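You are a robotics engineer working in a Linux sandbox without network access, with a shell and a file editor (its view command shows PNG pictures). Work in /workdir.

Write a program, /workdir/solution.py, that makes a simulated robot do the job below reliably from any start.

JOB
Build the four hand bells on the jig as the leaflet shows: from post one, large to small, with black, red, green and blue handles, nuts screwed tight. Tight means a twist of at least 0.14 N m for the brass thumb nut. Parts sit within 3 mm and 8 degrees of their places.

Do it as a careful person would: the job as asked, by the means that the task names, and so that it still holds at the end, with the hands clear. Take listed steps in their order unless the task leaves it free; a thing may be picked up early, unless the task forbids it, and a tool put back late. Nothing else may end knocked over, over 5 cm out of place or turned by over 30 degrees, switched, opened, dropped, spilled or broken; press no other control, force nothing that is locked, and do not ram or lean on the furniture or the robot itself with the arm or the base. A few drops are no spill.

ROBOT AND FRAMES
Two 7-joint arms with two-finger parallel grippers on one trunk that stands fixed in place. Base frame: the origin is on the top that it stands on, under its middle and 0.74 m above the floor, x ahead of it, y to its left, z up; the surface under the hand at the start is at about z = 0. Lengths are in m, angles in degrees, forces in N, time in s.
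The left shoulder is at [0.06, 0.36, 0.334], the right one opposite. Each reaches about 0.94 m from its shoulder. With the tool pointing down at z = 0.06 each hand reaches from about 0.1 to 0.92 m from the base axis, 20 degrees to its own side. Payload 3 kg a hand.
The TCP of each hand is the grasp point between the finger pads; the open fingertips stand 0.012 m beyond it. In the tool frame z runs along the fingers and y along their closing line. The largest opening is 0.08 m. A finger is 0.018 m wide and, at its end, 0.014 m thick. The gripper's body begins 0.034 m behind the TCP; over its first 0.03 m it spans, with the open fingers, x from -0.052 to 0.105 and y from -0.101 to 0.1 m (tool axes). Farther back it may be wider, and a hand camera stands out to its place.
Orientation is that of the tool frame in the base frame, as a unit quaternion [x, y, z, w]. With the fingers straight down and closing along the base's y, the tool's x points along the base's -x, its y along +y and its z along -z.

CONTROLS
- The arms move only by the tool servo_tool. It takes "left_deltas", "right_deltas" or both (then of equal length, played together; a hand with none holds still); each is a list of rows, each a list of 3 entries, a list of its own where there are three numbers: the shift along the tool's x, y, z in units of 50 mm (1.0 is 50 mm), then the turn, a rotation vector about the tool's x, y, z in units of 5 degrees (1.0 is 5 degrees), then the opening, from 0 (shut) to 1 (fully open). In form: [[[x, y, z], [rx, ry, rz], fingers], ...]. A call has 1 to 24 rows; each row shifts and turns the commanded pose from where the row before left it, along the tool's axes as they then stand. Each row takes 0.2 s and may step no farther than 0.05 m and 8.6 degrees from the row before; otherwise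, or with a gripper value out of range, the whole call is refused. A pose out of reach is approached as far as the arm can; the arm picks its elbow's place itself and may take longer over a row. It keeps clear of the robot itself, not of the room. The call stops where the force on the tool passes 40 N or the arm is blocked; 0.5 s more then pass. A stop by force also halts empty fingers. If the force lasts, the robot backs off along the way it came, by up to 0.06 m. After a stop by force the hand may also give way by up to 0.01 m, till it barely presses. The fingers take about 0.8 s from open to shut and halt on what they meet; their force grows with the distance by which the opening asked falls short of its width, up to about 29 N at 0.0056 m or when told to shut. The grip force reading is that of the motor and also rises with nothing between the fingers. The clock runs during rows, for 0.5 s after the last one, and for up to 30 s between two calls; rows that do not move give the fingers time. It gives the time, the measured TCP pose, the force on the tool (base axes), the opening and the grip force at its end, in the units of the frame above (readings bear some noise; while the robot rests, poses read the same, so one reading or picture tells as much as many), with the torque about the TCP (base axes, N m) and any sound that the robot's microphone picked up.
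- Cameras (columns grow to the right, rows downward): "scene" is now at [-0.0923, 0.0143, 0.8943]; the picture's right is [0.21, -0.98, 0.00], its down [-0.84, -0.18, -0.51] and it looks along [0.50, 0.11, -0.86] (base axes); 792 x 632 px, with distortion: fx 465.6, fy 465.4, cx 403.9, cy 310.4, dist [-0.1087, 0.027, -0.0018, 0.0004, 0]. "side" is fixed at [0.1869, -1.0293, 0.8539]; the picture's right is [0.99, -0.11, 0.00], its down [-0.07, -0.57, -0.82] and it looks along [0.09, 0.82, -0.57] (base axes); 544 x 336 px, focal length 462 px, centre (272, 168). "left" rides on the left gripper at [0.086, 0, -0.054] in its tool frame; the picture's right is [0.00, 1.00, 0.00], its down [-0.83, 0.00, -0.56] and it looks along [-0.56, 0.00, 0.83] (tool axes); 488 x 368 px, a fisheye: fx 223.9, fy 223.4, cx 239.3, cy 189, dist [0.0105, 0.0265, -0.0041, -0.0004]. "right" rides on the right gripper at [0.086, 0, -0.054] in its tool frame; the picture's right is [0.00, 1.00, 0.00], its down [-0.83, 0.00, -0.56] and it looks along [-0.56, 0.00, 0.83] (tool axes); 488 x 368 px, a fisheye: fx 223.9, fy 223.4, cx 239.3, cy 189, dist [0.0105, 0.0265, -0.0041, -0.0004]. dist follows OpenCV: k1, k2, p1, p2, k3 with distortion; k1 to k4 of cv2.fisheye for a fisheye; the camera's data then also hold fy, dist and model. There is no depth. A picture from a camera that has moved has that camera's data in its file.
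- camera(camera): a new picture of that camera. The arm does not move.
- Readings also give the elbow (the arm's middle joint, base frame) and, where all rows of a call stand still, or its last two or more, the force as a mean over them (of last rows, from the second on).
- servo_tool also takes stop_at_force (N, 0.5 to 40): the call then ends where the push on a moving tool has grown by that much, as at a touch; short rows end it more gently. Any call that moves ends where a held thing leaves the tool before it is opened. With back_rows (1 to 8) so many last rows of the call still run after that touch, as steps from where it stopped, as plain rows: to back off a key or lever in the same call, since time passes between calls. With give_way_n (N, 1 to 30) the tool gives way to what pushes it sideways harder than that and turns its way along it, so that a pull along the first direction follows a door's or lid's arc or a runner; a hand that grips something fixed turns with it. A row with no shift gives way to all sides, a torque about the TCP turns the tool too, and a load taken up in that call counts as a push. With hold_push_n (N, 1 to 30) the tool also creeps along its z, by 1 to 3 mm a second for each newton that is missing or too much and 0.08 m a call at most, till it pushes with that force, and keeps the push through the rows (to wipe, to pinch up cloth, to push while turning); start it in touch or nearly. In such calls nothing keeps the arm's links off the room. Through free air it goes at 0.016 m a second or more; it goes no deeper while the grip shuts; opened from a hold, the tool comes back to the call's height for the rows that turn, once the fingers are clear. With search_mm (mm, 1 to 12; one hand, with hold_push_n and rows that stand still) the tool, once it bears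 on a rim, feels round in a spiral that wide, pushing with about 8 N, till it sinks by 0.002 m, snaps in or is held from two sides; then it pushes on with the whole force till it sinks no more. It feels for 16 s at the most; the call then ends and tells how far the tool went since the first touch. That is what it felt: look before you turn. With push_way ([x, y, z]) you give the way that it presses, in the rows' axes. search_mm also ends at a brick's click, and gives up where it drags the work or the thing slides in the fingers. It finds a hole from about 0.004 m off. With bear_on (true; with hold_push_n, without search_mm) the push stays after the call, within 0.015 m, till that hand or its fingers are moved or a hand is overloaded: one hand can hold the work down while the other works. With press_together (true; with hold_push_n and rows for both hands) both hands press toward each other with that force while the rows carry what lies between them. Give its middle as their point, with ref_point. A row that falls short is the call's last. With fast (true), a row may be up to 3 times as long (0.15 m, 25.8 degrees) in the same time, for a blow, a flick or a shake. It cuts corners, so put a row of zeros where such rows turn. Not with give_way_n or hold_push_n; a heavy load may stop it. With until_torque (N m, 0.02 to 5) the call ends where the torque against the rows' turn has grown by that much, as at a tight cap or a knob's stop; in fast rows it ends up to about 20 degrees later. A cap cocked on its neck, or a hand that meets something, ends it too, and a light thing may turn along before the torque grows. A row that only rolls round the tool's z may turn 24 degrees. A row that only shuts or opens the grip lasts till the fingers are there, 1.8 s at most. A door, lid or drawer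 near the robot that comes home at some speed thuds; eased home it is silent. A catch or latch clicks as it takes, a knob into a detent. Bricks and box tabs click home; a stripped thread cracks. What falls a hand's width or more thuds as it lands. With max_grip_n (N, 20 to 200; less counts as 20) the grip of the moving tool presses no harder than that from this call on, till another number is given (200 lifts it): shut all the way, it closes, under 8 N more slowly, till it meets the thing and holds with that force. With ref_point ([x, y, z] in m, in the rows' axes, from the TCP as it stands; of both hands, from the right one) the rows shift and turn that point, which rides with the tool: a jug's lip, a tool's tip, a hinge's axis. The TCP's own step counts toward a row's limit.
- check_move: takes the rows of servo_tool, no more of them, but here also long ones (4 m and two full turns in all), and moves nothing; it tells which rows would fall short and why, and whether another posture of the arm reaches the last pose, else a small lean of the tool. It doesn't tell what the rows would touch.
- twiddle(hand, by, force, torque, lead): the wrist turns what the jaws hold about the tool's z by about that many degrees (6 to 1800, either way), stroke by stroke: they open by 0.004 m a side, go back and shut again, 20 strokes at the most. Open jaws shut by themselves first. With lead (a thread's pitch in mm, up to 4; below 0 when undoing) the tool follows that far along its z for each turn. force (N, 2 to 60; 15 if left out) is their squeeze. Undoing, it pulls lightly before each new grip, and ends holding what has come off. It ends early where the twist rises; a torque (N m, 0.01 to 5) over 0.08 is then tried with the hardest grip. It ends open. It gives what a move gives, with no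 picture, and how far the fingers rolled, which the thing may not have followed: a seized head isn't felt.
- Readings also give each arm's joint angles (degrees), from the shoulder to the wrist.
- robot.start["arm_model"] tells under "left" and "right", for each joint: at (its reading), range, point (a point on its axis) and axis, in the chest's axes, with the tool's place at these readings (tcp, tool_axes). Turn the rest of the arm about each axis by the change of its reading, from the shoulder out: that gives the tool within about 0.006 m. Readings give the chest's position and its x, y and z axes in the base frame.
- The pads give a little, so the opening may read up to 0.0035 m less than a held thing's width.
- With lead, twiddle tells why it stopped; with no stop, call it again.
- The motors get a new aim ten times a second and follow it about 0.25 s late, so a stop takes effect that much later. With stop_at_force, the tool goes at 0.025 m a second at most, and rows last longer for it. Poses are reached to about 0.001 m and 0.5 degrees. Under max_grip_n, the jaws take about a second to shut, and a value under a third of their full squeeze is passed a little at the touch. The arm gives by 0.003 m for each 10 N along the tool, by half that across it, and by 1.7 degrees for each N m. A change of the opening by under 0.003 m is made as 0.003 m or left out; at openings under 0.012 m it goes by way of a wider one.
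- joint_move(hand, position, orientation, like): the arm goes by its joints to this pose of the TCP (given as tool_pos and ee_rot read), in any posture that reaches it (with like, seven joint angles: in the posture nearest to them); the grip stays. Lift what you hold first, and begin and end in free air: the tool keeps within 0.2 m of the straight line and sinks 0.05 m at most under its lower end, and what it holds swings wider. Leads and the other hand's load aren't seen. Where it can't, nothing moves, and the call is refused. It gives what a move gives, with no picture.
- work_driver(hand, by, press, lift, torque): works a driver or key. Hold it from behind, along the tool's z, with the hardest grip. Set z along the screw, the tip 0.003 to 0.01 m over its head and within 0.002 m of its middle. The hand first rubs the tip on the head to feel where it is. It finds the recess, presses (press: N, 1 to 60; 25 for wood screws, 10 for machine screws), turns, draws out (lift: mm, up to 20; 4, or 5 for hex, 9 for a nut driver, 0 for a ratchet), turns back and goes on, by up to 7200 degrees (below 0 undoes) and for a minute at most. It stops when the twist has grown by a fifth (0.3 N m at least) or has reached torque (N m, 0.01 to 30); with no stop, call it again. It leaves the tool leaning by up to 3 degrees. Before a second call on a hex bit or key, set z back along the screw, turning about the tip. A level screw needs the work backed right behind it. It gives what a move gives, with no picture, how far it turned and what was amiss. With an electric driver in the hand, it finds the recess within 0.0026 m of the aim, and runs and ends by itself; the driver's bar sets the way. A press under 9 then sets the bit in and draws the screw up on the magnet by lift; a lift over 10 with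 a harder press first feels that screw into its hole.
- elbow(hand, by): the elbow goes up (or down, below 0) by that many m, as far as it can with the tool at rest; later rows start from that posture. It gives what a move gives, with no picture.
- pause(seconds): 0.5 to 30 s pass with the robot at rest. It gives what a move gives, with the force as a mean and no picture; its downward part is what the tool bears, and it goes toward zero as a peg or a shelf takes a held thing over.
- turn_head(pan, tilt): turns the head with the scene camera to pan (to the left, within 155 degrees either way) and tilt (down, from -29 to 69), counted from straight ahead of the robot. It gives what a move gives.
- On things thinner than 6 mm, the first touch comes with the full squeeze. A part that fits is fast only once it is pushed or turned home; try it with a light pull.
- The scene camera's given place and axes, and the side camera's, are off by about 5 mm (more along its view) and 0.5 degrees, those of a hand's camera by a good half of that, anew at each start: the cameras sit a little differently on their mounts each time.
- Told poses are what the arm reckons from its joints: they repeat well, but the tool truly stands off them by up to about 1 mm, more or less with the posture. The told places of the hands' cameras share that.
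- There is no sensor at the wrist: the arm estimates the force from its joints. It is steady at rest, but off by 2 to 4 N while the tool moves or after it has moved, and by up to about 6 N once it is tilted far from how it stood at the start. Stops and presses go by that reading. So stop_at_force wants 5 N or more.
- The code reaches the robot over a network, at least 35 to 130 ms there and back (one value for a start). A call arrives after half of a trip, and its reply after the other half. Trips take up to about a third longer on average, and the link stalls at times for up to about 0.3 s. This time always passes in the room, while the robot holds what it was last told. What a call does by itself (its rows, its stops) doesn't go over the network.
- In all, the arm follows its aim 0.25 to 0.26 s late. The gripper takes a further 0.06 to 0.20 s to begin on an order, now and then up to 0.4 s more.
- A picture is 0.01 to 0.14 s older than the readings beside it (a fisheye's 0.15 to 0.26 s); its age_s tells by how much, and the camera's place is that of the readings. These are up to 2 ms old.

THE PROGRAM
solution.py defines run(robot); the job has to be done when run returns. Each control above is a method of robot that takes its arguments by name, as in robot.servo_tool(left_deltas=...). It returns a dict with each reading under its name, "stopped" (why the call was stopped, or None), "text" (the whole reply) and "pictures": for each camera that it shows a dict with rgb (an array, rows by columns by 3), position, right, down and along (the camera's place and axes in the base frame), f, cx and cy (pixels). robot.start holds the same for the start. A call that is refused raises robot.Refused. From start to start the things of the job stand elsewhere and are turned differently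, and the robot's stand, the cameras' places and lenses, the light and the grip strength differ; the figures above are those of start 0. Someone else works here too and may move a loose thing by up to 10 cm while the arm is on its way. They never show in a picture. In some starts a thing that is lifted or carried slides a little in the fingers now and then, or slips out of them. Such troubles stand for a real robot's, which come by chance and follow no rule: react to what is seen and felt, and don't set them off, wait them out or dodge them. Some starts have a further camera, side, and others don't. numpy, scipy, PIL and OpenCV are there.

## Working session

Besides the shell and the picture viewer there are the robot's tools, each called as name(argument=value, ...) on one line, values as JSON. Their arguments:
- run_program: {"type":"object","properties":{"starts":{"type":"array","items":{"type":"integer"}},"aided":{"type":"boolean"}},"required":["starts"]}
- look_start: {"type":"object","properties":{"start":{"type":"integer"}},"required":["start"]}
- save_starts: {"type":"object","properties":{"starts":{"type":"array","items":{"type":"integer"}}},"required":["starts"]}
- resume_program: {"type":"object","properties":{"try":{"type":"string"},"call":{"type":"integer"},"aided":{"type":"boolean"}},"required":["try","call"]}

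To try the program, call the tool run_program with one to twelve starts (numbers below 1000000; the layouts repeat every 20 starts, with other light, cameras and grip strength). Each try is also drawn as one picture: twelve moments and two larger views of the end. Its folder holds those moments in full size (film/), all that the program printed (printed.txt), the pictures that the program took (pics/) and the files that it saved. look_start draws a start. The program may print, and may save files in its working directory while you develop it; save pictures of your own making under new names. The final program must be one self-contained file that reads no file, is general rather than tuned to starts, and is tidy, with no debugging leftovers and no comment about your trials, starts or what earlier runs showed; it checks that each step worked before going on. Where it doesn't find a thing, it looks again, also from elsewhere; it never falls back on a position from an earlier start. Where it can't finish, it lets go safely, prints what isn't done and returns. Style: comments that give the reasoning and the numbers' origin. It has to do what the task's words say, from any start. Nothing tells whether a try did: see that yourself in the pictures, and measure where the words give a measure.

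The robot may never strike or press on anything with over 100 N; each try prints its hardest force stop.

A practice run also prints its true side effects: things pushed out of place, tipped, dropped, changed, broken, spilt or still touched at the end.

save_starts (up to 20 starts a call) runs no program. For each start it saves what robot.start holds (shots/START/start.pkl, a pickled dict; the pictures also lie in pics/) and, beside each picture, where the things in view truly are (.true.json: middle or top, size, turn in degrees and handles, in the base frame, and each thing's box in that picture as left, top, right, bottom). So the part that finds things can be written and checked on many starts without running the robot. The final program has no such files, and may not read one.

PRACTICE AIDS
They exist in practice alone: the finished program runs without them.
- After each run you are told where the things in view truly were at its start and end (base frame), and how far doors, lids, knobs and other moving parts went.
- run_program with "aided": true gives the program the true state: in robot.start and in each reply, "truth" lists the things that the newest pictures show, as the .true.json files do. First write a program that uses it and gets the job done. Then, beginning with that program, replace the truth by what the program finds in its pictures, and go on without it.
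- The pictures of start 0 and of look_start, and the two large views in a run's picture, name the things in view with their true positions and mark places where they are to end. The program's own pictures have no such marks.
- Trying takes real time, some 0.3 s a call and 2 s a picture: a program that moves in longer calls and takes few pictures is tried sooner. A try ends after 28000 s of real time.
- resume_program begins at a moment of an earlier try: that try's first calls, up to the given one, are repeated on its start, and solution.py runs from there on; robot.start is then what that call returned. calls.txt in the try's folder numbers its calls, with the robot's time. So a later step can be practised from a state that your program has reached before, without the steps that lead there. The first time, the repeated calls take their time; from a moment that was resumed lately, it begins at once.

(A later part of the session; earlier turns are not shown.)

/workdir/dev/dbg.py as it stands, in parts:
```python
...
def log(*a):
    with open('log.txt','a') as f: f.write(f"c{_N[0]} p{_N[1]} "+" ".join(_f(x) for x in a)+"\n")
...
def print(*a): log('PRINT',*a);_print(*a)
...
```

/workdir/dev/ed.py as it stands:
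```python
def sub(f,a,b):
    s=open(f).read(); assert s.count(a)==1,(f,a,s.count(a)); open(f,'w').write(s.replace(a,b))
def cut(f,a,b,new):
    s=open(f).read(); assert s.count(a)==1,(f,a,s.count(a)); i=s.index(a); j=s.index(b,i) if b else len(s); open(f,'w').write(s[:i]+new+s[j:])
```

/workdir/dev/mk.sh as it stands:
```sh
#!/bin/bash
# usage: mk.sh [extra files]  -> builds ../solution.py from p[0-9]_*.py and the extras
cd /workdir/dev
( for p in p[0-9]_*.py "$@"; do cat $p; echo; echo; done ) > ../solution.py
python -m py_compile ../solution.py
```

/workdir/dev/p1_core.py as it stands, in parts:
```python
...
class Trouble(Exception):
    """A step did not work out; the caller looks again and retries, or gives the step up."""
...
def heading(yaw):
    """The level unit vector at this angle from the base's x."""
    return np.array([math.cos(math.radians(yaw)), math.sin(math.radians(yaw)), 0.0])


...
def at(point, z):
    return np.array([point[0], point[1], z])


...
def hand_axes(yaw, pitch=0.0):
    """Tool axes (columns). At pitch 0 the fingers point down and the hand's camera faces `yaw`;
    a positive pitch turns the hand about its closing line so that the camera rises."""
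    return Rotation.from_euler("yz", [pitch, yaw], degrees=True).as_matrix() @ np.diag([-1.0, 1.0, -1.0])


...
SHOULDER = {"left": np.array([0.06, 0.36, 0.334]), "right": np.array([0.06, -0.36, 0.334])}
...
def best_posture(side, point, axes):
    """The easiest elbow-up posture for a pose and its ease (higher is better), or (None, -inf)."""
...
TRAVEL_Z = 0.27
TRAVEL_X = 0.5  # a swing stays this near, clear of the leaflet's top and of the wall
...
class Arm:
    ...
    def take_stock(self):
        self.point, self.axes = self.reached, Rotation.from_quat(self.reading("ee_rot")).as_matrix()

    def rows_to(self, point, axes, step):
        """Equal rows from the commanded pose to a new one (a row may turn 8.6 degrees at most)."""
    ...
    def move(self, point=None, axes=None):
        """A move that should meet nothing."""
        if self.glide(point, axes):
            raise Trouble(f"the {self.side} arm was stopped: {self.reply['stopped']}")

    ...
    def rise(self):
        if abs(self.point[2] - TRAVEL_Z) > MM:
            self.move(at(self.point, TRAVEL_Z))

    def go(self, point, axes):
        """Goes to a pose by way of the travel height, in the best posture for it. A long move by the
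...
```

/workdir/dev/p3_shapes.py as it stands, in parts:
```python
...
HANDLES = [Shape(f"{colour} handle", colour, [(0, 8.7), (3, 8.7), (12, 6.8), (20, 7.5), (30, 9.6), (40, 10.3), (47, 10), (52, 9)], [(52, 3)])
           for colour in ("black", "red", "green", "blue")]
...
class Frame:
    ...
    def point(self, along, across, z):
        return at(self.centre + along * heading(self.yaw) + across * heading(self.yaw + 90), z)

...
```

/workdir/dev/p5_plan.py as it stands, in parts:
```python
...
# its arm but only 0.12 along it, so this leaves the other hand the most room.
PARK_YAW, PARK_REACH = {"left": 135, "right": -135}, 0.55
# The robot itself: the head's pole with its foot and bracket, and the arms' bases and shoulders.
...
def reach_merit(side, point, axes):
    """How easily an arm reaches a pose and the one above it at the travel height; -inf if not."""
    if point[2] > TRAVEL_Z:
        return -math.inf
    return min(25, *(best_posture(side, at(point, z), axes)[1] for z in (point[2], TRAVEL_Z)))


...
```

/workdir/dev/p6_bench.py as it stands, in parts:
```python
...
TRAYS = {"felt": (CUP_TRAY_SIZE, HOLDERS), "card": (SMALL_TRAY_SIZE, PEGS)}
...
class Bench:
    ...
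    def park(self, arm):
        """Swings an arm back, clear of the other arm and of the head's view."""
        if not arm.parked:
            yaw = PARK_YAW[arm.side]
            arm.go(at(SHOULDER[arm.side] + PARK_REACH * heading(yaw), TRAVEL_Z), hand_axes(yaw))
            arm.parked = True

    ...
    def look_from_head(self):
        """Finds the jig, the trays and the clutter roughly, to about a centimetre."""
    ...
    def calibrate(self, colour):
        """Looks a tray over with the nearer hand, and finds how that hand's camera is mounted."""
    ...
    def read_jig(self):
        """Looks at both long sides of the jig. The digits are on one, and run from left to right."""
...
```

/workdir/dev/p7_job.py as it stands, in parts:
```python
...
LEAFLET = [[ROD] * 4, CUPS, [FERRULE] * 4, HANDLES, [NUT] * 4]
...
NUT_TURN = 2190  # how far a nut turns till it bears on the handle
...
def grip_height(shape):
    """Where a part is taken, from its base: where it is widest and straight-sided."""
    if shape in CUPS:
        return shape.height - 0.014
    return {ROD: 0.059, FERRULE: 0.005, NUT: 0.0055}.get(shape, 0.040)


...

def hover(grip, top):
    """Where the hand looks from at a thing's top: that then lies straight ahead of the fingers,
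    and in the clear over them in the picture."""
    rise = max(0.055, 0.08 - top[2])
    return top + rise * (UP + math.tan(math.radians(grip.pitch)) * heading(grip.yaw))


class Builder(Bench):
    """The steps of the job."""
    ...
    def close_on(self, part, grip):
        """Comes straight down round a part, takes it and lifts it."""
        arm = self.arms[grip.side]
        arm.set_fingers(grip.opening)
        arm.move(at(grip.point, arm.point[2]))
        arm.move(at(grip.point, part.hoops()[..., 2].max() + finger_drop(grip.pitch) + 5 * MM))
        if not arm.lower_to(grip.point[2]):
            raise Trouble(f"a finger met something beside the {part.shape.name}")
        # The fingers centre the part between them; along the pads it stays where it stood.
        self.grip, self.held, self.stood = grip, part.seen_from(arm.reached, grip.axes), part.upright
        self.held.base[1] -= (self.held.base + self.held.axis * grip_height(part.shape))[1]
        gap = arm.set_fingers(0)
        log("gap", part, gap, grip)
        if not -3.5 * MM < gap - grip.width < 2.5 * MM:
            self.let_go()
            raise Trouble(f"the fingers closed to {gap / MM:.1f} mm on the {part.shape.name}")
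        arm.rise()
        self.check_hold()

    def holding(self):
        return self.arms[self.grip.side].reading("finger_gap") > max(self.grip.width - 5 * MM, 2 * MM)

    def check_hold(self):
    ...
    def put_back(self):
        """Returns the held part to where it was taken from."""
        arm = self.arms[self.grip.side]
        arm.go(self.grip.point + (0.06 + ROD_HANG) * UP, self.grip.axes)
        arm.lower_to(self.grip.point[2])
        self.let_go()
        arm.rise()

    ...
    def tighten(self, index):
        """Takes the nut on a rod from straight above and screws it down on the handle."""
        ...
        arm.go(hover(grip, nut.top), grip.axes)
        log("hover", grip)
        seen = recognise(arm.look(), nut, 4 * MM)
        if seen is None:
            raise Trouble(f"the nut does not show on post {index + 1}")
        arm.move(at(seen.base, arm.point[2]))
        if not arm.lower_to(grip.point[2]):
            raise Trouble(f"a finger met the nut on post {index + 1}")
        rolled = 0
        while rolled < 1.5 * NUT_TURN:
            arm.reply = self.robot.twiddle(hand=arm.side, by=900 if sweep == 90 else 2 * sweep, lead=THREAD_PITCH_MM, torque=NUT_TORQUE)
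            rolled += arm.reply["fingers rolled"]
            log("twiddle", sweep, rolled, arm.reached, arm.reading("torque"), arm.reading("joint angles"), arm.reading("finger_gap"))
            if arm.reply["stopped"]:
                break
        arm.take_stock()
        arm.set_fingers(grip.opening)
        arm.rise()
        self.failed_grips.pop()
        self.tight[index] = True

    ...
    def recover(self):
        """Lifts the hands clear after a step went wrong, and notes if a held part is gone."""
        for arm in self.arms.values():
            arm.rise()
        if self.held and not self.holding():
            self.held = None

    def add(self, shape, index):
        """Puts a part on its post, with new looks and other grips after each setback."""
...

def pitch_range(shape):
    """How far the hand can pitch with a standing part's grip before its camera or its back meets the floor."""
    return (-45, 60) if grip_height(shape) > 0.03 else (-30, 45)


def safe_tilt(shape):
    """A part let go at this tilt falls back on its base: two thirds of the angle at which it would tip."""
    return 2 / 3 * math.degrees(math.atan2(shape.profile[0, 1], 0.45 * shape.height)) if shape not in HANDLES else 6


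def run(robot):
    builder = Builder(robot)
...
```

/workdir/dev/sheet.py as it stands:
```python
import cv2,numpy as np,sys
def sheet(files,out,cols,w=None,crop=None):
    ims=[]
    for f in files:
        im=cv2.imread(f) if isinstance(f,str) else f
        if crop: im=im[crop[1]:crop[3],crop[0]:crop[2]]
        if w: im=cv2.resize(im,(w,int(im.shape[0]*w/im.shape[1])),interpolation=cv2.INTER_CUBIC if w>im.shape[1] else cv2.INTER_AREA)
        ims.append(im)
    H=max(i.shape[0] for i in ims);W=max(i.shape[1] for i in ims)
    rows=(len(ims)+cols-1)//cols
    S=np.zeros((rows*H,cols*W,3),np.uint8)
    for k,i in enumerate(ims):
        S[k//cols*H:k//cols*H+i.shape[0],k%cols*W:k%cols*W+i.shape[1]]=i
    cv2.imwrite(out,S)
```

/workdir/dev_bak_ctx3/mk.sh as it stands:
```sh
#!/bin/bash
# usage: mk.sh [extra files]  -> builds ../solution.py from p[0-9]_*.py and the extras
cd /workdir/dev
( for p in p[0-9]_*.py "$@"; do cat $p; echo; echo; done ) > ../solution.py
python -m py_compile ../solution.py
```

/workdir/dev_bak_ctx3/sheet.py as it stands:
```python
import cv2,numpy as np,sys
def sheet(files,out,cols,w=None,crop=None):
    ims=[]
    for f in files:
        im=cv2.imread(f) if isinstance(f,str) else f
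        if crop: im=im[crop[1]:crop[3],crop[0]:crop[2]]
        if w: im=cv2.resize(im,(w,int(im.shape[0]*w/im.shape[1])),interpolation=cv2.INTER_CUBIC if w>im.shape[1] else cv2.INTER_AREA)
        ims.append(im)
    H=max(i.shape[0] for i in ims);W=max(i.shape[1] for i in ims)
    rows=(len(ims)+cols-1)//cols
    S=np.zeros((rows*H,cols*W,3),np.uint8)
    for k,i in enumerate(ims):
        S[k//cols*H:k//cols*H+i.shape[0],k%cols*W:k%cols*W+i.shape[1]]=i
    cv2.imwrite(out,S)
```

```bash
cd /workdir/dev; cat > x.py <<'E'
import re
def _run(robot):
    b=Builder(robot);L,R=b.arms['left'],b.arms['right']
    for a in (L,R): a.move(np.array([min(a.point[0], TRAVEL_X), a.point[1], TRAVEL_Z]));b.park(a)
    def chk(a,rows):
        t=robot.check_move(**{a.side+'_deltas':rows})['text']
        if 'every row' in t: return None,''
        m=re.search(r'row (\d+): ([^;]*);',t);return int(m.group(1)),m.group(2)[-3:]
    for py in (115,100,85,70):
        R.go(np.array([.36,.2,.27]),hand_axes(100))
        L.go(at(SHOULDER['left']+.6*heading(py),.27),hand_axes(py))
        for az in (-20,-45,-65):
            out=heading(az);res=[]
            for turn in (180,135,90,225):
                r=[]
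                for z in (.27,.152):
                    try: R.go(at(SHOULDER['left']+.26*out,z),hand_axes(az+turn))
                    except Trouble as e: r.append('X');continue
                    row,why=chk(R,R.rows_to(at(SHOULDER['left']+.14*out,z),R.axes,0.005001))
                    r.append(f"{260-5*(row or 25)}{why if why!='arm' else ''}")
                res.append(f"t{turn}:"+'/'.join(r))
            log(py,az,*res)
E
./mk.sh dbg.py x.py
```

```text
(no output)
```

run_program(starts=[0], aided=true)

```text
start 0: the program ran to its end; ended at 352 s after 371 calls; force stops 0; side effects: none; picture: runs/022_start0/film.png
truly, at the start (base frame, m): hand bell jig middle [0.295, 0.19, 0.035], turned -90.0 degrees; clapper rod middle [0.43, 0.57, 0.078], turned -90.0 degrees; bell cup middle [0.35, 0.447, 0.031], turned 90.0 degrees; copper ferrule middle [0.301, -0.051, 0.011], turned -50.0 degrees; black bell handle middle [0.232, -0.25, 0.026], turned 118.0 degrees; clapper rod middle [0.43, 0.52, 0.078], turned -90.0 degrees; bell cup middle [0.28, 0.526, 0.029], turned 17.0 degrees; copper ferrule middle [0.355, -0.078, 0.011], turned -146.0 degrees; red bell handle middle [0.41, -0.063, 0.032], turned -92.0 degrees; clapper rod middle [0.43, 0.47, 0.078], turned -90.0 degrees; bell cup middle [0.35, 0.543, 0.027], turned 90.0 degrees; copper ferrule middle [0.305, -0.131, 0.011], turned -7.0 degrees; green bell handle middle [0.369, -0.211, 0.032], turned 7.0 degrees; clapper rod middle [0.43, 0.42, 0.078], turned -90.0 degrees; bell cup middle [0.235, 0.421, 0.025], turned 58.0 degrees; copper ferrule middle [0.204, -0.189, 0.005], turned -171.0 degrees
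truly, at the end (base frame, m): hand bell jig middle [0.295, 0.19, 0.035], turned -90.0 degrees; clapper rod middle [0.43, 0.57, 0.078], turned -90.0 degrees; bell cup middle [0.35, 0.447, 0.031], turned 90.0 degrees; copper ferrule middle [0.301, -0.051, 0.011], turned -50.0 degrees; black bell handle middle [0.232, -0.25, 0.026], turned 118.0 degrees; clapper rod middle [0.43, 0.52, 0.078], turned -90.0 degrees; bell cup middle [0.28, 0.526, 0.029], turned 17.0 degrees; copper ferrule middle [0.355, -0.078, 0.011], turned -146.0 degrees; red bell handle middle [0.41, -0.063, 0.032], turned -92.0 degrees; clapper rod middle [0.43, 0.47, 0.078], turned -90.0 degrees; bell cup middle [0.35, 0.543, 0.027], turned 90.0 degrees; copper ferrule middle [0.305, -0.131, 0.011], turned -7.0 degrees; green bell handle middle [0.369, -0.211, 0.032], turned 7.0 degrees; clapper rod middle [0.43, 0.42, 0.078], turned -90.0 degrees; bell cup middle [0.235, 0.421, 0.025], turned 58.0 degrees; copper ferrule middle [0.204, -0.189, 0.005], turned -171.0 degrees
```

```bash
cd /workdir/dev; cat ../runs/022_start0/log.txt
```

```text
c44 p0 115 -20 t180:160/145 t135:160/145 t90:200/160 t225:200/145
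c73 p0 115 -45 t180:135/135 t135:135/140 t90:175/165 t225:170/140ody
c101 p0 115 -65 t180:135/135 t135:155/145 t90:170/170 t225:150/140ody
c134 p0 100 -20 t180:175/165 t135:175/165 t90:220/165 t225:215/165
c163 p0 100 -45 t180:140/135 t135:140/140ody t90:185/160 t225:185/140ody
c191 p0 100 -65 t180:135/135 t135:145/140 t90:170/165 t225:160/140ody
c224 p0 85 -20 t180:190/180 t135:190/180 t90:240/180 t225:220/180
c253 p0 85 -45 t180:160/150 t135:160/150 t90:205/160 t225:205/150
c281 p0 85 -65 t180:135/135 t135:135/135 t90:180/165 t225:175/140ody
c314 p0 70 -20 t180:200/195 t135:195/190 t90:250/195 t225:220/190
c343 p0 70 -45 t180:185/170 t135:185/170 t90:230/170 t225:220/170
c371 p0 70 -65 t180:155/145 t135:155/145 t90:200/160 t225:200/145
c371 p0 cpu 0.9143
```

```bash
cd /workdir/dev; python - <<'E'
from ed import *
f='p5_plan.py'
sub(f,'{"left": 135, "right": -135}, 0.55','{"left": 115, "right": -115}, 0.6')
sub(f,'''    return min(25, *(best_posture(side, at(point, z), axes)[1] for z in (point[2], TRAVEL_Z)))''',
'''    merit = min(25, *(best_posture(side, at(point, z), axes)[1] for z in (point[2], TRAVEL_Z)))
    # A forearm that reaches across the robot comes near the head's pole.
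    x, y, _ = point - SHOULDER[side]
    share = -SHOULDER[side][1] / y if y * SHOULDER[side][1] < 0 else math.inf
    return merit - 2000 * max(0, 0.15 - SHOULDER[side][0] - share * x) if share < 0.85 else merit''')
f='p7_job.py'
cut(f,'\n\ndef pitch_range',None,'''
    def screw_down(self, index):
        for _ in range(4):
            try:
                return self.tighten(index)
            except Trouble as trouble:
                print(f"{trouble}; trying again")
                self.recover()

    def build(self):
        self.look_from_head()
        for colour in TRAYS:
            self.calibrate(colour)
        self.read_jig()
        for step, shapes in enumerate(LEAFLET):
            for index, shape in enumerate(shapes):
                if len(self.bells[index]) == step:
                    self.add(shape, index)
                if len(self.bells[index]) == len(LEAFLET):
                    self.screw_down(index)

    def leave(self):
        """Frees both hands and takes them away from the work."""
        self.recover()
        if self.held:
            self.put_back()
        for arm in self.arms.values():
            self.park(arm)

    def undone(self):
        """What is still to do, in words."""
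        for index, bell in enumerate(self.bells):
            lacking = [shapes[index].name for shapes in LEAFLET[len(bell):]]
            if lacking:
                yield f"bell {index + 1} lacks: {', '.join(lacking)}"
            elif not self.tight[index]:
                yield f"the nut of bell {index + 1} is not tight"


def run(robot):
    builder = Builder(robot)
    for stage in (builder.build, builder.leave):
        try:
            stage()
        except (Trouble, robot.Refused) as trouble:
            print(f"Stopped: {trouble}")
    undone = list(builder.undone())
    print("Not done: " + "; ".join(undone) if undone else "All four bells are built and their nuts are tight.")
''')
sub(f,'''def hover(grip''','''def pitch_range(shape):
    """How far the hand can pitch with a standing part's grip before its camera or its back meets the floor."""
    return (-45, 60) if grip_height(shape) > 0.03 else (-30, 45)


def safe_tilt(shape):
    """A part let go at this tilt falls back on its base: two thirds of the angle at which it would tip."""
    return 2 / 3 * math.degrees(math.atan2(shape.profile[0, 1], 0.45 * shape.height)) if shape not in HANDLES else 6


def hover(grip''')
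sub(f,'''        arm.rise()
        self.failed_grips.pop()
        self.tight[index] = True
''','''        arm.rise()
        if "rose to the torque asked for" not in (ending or ""):
            raise Trouble(f"the nut on post {index + 1} did not get tight: {ending}")
        self.failed_grips.pop()
        self.tight[index] = True
''')
sub(f,'''        rolled = 0
        while rolled < 1.5 * NUT_TURN:''','''        rolled, ending = 0, None
        while rolled < 1.5 * NUT_TURN and not ending:''')
sub(f,'''            rolled += arm.reply["fingers rolled"]
''','''            rolled, ending = rolled + arm.reply["fingers rolled"], arm.reply["stopped"]
''')
sub(f,'''            if arm.reply["stopped"]:
                break
        arm.take_stock()''','''        arm.take_stock()''')
E
./mk.sh dbg.py; cat > lg.sh <<'E'
#!/bin/bash
# usage: lg.sh rundir -> the notable lines of its log
f=/workdir/runs/$1/log.txt
grep -a "PRINT\|HARD\|REFUSED\|SOUND\| None$\|drag\|set_down\|peck [1-9]\|cpu" $f | cut -c1-${2:-150}
grep -a STOP $f | grep -av "touch\|torque asked" | cut -c1-130
grep -a -B1 "STOP twiddle" $f | grep -a "twiddle [0-9]" | cut -c1-60 | tr '\n' ';'; echo
E
chmod +x lg.sh
```

```text
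(no output)
```

run_program(starts=[0,14,16], aided=true)

```text
start 0: the program ran to its end; ended at 1982 s after 981 calls; force stops 0; side effects: none; picture: runs/023_start0/film.png
truly, at the start (base frame, m): hand bell jig middle [0.295, 0.19, 0.035], turned -90.0 degrees; clapper rod middle [0.43, 0.57, 0.078], turned -90.0 degrees; bell cup middle [0.35, 0.447, 0.031], turned 90.0 degrees; copper ferrule middle [0.301, -0.051, 0.011], turned -50.0 degrees; black bell handle middle [0.232, -0.25, 0.026], turned 118.0 degrees; clapper rod middle [0.43, 0.52, 0.078], turned -90.0 degrees; bell cup middle [0.28, 0.526, 0.029], turned 17.0 degrees; copper ferrule middle [0.355, -0.078, 0.011], turned -146.0 degrees; red bell handle middle [0.41, -0.063, 0.032], turned -92.0 degrees; clapper rod middle [0.43, 0.47, 0.078], turned -90.0 degrees; bell cup middle [0.35, 0.543, 0.027], turned 90.0 degrees; copper ferrule middle [0.305, -0.131, 0.011], turned -7.0 degrees; green bell handle middle [0.369, -0.211, 0.032], turned 7.0 degrees; clapper rod middle [0.43, 0.42, 0.078], turned -90.0 degrees; bell cup middle [0.235, 0.421, 0.025], turned 58.0 degrees; copper ferrule middle [0.204, -0.189, 0.005], turned -171.0 degrees
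truly, at the end (base frame, m): hand bell jig middle [0.295, 0.19, 0.035], turned -90.0 degrees; clapper rod middle [0.295, 0.073, 0.102], turned -95.0 degrees; bell cup middle [0.295, 0.307, 0.05], turned 166.0 degrees; copper ferrule middle [0.295, 0.074, 0.08], turned 112.0 degrees; black bell handle middle [0.294, 0.307, 0.111], turned 55.0 degrees; clapper rod middle [0.295, 0.151, 0.102], turned -95.0 degrees; bell cup middle [0.295, 0.229, 0.052], turned -75.0 degrees; copper ferrule middle [0.295, 0.308, 0.08], turned 122.0 degrees; red bell handle middle [0.294, 0.229, 0.111], turned -158.0 degrees; clapper rod middle [0.295, 0.229, 0.102], turned -3.0 degrees; bell cup middle [0.294, 0.151, 0.054], turned 38.0 degrees; copper ferrule middle [0.294, 0.228, 0.08], turned -69.0 degrees; green bell handle middle [0.294, 0.151, 0.111], turned -17.0 degrees; clapper rod middle [0.295, 0.307, 0.102], turned -5.0 degrees; bell cup middle [0.295, 0.073, 0.056], turned -140.0 degrees; copper ferrule middle [0.294, 0.15, 0.08], turned -114.0 degrees
the right arm fell short of [0.349 0.307 0.27 ]
All four bells are built and their nuts are tight.

start 14: the program ran to its end; ended at 1689 s after 842 calls; force stops 0; side effects: none; picture: runs/023_start14/film.png
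truly, at the start (base frame, m): hand bell jig middle [0.217, 0.185, 0.035], turned 87.0 degrees; clapper rod middle [0.43, 0.57, 0.078], turned -90.0 degrees; bell cup middle [0.35, 0.447, 0.031], turned 90.0 degrees; copper ferrule middle [0.343, -0.062, 0.011], turned -92.0 degrees; black bell handle middle [0.419, -0.057, 0.032], turned 100.0 degrees; clapper rod middle [0.43, 0.52, 0.078], turned -90.0 degrees; bell cup middle [0.24, 0.547, 0.029], turned -15.0 degrees; copper ferrule middle [0.348, -0.097, 0.011], turned -15.0 degrees; red bell handle middle [0.206, -0.03, 0.026], turned 96.0 degrees; clapper rod middle [0.43, 0.47, 0.078], turned -90.0 degrees; bell cup middle [0.36, 0.566, 0.027], turned 57.0 degrees; copper ferrule middle [0.304, -0.129, 0.011], turned 172.0 degrees; green bell handle middle [0.395, -0.2, 0.032], turned 90.0 degrees; clapper rod middle [0.43, 0.42, 0.078], turned -90.0 degrees; bell cup middle [0.253, 0.453, 0.025], turned -42.0 degrees; copper ferrule middle [0.32, -0.171, 0.011], turned 15.0 degrees
truly, at the end (base frame, m): hand bell jig middle [0.217, 0.185, 0.035], turned 87.0 degrees; clapper rod middle [0.223, 0.302, 0.102], turned 177.0 degrees; bell cup middle [0.211, 0.068, 0.05], turned 32.0 degrees; copper ferrule middle [0.216, 0.146, 0.08], turned 20.0 degrees; black bell handle middle [0.21, 0.068, 0.111], turned -10.0 degrees; clapper rod middle [0.219, 0.224, 0.102], turned -8.0 degrees; bell cup middle [0.215, 0.145, 0.052], turned -88.0 degrees; copper ferrule middle [0.211, 0.069, 0.08], turned -74.0 degrees; red bell handle middle [0.216, 0.146, 0.111], turned -126.0 degrees; clapper rod middle [0.215, 0.146, 0.102], turned -8.0 degrees; bell cup middle [0.219, 0.223, 0.054], turned -108.0 degrees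; copper ferrule middle [0.22, 0.225, 0.08], turned -62.0 degrees; green bell handle middle [0.219, 0.225, 0.111], turned -157.0 degrees; clapper rod middle [0.211, 0.068, 0.102], turned -8.0 degrees; bell cup middle [0.223, 0.302, 0.057], turned -33.0 degrees; copper ferrule middle [0.224, 0.301, 0.08], turned -90.0 degrees
the left arm was stopped: stopped in row 6 (left hand): the held thing left the tool; the commanded pose is now the measured one; trying again
the right arm was stopped: stopped (right hand): the held thing left the tool; the commanded pose is now the measured one; trying again
no hand gets a view of [0.22 0.3  0.11]; trying again
no hand gets a view of [0.22 0.3  0.11]; trying again
no hand gets a view of [0.22 0.3  0.11]; trying again
no hand gets a view of [0.22 0.3  0.11]; trying again
no hand gets a view of [0.22 0.3  0.11]; trying again
no hand gets a view of [0.22 0.3  0.11]; trying again
no hand gets a view of [0.22 0.3  0.11]; trying again
no hand gets a view of [0.22 0.3  0.11]; trying again
no hand gets a view of [0.22 0.3  0.11]; trying again
no hand gets a view of [0.22 0.3  0.11]; trying again
no hand gets a view of [0.22 0.3  0.11]; trying again
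no hand gets a view of [0.22 0.3  0.11]; trying again
the nut is not where it was seen; trying again
Not done: bell 4 lacks: blue handle, nut

start 16: the program ran to its end; ended at 2004 s after 954 calls; force stops 0; side effects: none; picture: runs/023_start16/film.png
truly, at the start (base frame, m): hand bell jig middle [0.214, 0.103, 0.035], turned 130.0 degrees; clapper rod middle [0.43, 0.47, 0.078], turned -90.0 degrees; bell cup middle [0.35, 0.32, 0.031], turned -109.0 degrees; copper ferrule middle [0.301, -0.14, 0.011], turned 127.0 degrees; black bell handle middle [0.421, -0.181, 0.032], turned -24.0 degrees; clapper rod middle [0.43, 0.42, 0.078], turned -90.0 degrees; bell cup middle [0.238, 0.463, 0.029], turned -95.0 degrees; copper ferrule middle [0.333, -0.185, 0.011], turned -70.0 degrees; red bell handle middle [0.402, -0.093, 0.026], turned 120.0 degrees; clapper rod middle [0.43, 0.37, 0.078], turned -90.0 degrees; bell cup middle [0.375, 0.41, 0.027], turned 19.0 degrees; copper ferrule middle [0.287, -0.27, 0.011], turned 151.0 degrees; green bell handle middle [0.284, -0.35, 0.026], turned -131.0 degrees; clapper rod middle [0.43, 0.32, 0.078], turned -90.0 degrees; bell cup middle [0.241, 0.327, 0.025], turned 135.0 degrees; copper ferrule middle [0.342, -0.288, 0.011], turned 123.0 degrees
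truly, at the end (base frame, m): hand bell jig middle [0.214, 0.103, 0.035], turned 129.0 degrees; clapper rod middle [0.14, 0.193, 0.102], turned -145.0 degrees; bell cup middle [0.289, 0.012, 0.05], turned -99.0 degrees; copper ferrule middle [0.188, 0.133, 0.08], turned 89.0 degrees; black bell handle middle [0.288, 0.013, 0.111], turned -61.0 degrees; clapper rod middle [0.189, 0.133, 0.102], turned -56.0 degrees; bell cup middle [0.239, 0.073, 0.052], turned 123.0 degrees; copper ferrule middle [0.288, 0.013, 0.08], turned -109.0 degrees; red bell handle middle [0.239, 0.074, 0.111], turned 124.0 degrees; clapper rod middle [0.239, 0.073, 0.102], turned -144.0 degrees; bell cup middle [0.189, 0.133, 0.054], turned -26.0 degrees; copper ferrule middle [0.239, 0.073, 0.08], turned 65.0 degrees; green bell handle middle [0.189, 0.132, 0.111], turned 113.0 degrees; clapper rod middle [0.288, 0.013, 0.102], turned 35.0 degrees; bell cup middle [0.139, 0.193, 0.056], turned 150.0 degrees; copper ferrule middle [0.139, 0.193, 0.08], turned -22.0 degrees
All four bells are built and their nuts are tight.
```

```bash
cd /workdir/dev; for s in 0 14 16; do echo == $s; ./lg.sh 023_start$s | uniq -f2; done; python - <<'E'
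from lib import *
ims=[]
for s in (0,14,16):
    f=sorted(glob.glob(f'/workdir/runs/023_start{s}/film/*.png'))[-1];im=cv2.imread(f);h,w=im.shape[:2]
    ims.append(cv2.resize(im[int(.2*h):int(.8*h),int(.2*w):int(.85*w)],None,fx=1.3,fy=1.3))
sheet(ims,'a.png',3,640)
E
```

```text
== 0
c508 p76 PRINT the right arm fell short of [0.349 0.307 0.27 ]
c615 p92 peck 1 (-0.8,0.0,0.3) 0.0213
c619 p92 peck 2 (1.8,1.3,0.1) 0.0213
c622 p92 peck 3 (0.4,-1.3,-7.4) 0.0211
c695 p102 set_down <r (339.2,-78.5,21.8) y140 p45 o12 m367> nut@(340.8,-79.9,12.7)ax-40/23
c732 p106 peck 1 (1.8,-0.2,0.3) 0.0201
c735 p106 peck 2 (-1.0,0.4,-0.1) 0.0201
c738 p106 peck 3 (1.0,1.6,0.1) 0.0201
c742 p106 peck 4 (0.1,-1.6,-5.6) 0.0201
c787 p111 set_down <l (321.7,-116.6,20.1) y200 p0 o12 m166> nut@(320.2,-111.3,16.9)ax-70/90
c823 p114 set_down <r (339.1,-78.4,21.8) y140 p45 o12 m367> nut@(340.8,-79.9,12.7)ax-40/23
c878 p122 chosen nut@(246.4,-22.3,16.4)ax-129/90 None
c882 p123 drag nut@(246.7,-22.1,16.4)ax-131/90 (28.3,-28.3,0.0) 0.0328 <r (239.6,-22.7,38.7) y45 p0 o0 m125>
c888 p123 dragged (28.8,-27.4,-0.5) [-0.5, 2.7, 3.6]
c921 p126 set_down <l (307.7,-108.5,21.9) y120 p-30 o12 m372> nut@(307.1,-107.6,10.9)ax120/25
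c981 p132 PRINT All four bells are built and their nuts are tight.
c981 p132 cpu 117.0646
c669 p99 twiddle 90 1800.0000 (294.8,307.1,150.0) [-0.11, 0.;c754 p108 twiddle 90 1800.0000 (294.8,228.7,149.1) [-0.24, -;c867 p120 twiddle 90 1800.0000 (295.3,150.8,149.0) [-0.03, 0;c973 p132 twiddle 90 1800.0000 (293.7,72.5,150.5) [-0.18, 0.;
== 14
c212 p34 SOUND ['heard: thud']
c212 p34 PRINT the left arm was stopped: stopped in row 6 (left hand): the held thing left the tool; the commanded pose is now the measured one; tryin
c468 p73 peck 1 (1.4,-0.0,-7.0) 0.0175
c620 p100 SOUND ['heard: thud, thud']
c620 p100 PRINT the right arm was stopped: stopped (right hand): the held thing left the tool; the commanded pose is now the measured one; trying agai
c621 p100 PRINT no hand gets a view of [0.22 0.3  0.11]; trying again
c673 p109 PRINT the nut is not where it was seen; trying again
c722 p117 chosen nut@(229.8,-257.3,10.4)ax20/90 None
c722 p117 chosen nut@(243.2,-157.5,16.4)ax134/90 None
c727 p118 drag nut@(230.0,-259.4,10.4)ax23/90 (-0.0,-40.0,0.0) 0.0466 <l (235.0,-252.1,32.7) y180 p0 o0 m105>
c742 p118 dragged (1.1,-40.1,0.3) [2.6, 2.5, 5.5]
c782 p121 set_down <l (330.2,-122.5,21.8) y0 p45 o12 m378> nut@(328.4,-122.5,12.8)ax-180/23
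c842 p127 PRINT Not done: bell 4 lacks: blue handle, nut
c842 p127 cpu 115.1743
c212 p34 STOP servo_tool stopped in row 6 (left hand): the held thing left the tool; the comman
c620 p100 STOP joint_move stopped (right hand): the held thing left the tool; the commanded pose
c658 p106 twiddle 90 1800.0000 (209.9,67.4,149.1) [-0.04, -0;c712 p115 twiddle 90 1800.0000 (214.2,145.1,148.9) [-0.15, -;c833 p127 twiddle 90 1800.0000 (218.9,223.8,149.4) [-0.19, -;
== 16
c384 p60 peck 1 (-0.1,1.5,0.5) 0.0185
c387 p60 peck 2 (-0.0,-1.4,-7.9) 0.0185
c597 p94 set_down <r (382.7,-65.0,16.0) y40 p35 o12 m113> nut@(374.9,-71.5,10.9)ax40/90
c610 p96 chosen nut@(414.2,-276.4,16.4)ax-112/90 None
c632 p97 set_down <l (331.1,-218.4,21.8) y40 p45 o12 m378> nut@(328.7,-220.4,12.6)ax-140/23
c721 p106 set_down <r (338.3,-166.8,20.2) y120 p0 o12 m125> nut@(333.7,-169.8,16.9)ax30/90
c747 p109 set_down <r (350.5,-160.0,21.8) y0 p45 o12 m333> nut@(348.4,-160.0,12.7)ax-180/23
c780 p113 peck 1 (0.7,1.3,-5.9) 0.0195
c824 p118 set_down <l (330.8,-220.0,21.8) y0 p45 o12 m378> nut@(328.4,-220.0,12.1)ax180/23
c898 p127 set_down <r (349.6,-160.0,22.8) y180 p-30 o12 m332> nut@(348.8,-160.0,10.9)ax180/25
c931 p131 peck 1 (-0.3,-0.4,0.3) 0.0201
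c934 p131 peck 2 (0.4,1.6,-5.1) 0.0201
c954 p133 PRINT All four bells are built and their nuts are tight.
c954 p133 cpu 132.0648
c690 p103 twiddle 90 1800.0000 (288.7,11.4,148.0) [0.11, -0.;c792 p115 twiddle 90 1800.0000 (238.9,73.1,149.5) [-0.09, -0;c874 p124 twiddle 90 1800.0000 (189.2,132.1,149.4) [-0.08, -;c946 p133 twiddle 90 1800.0000 (140.1,194.0,149.6) [-0.22, 0;
```

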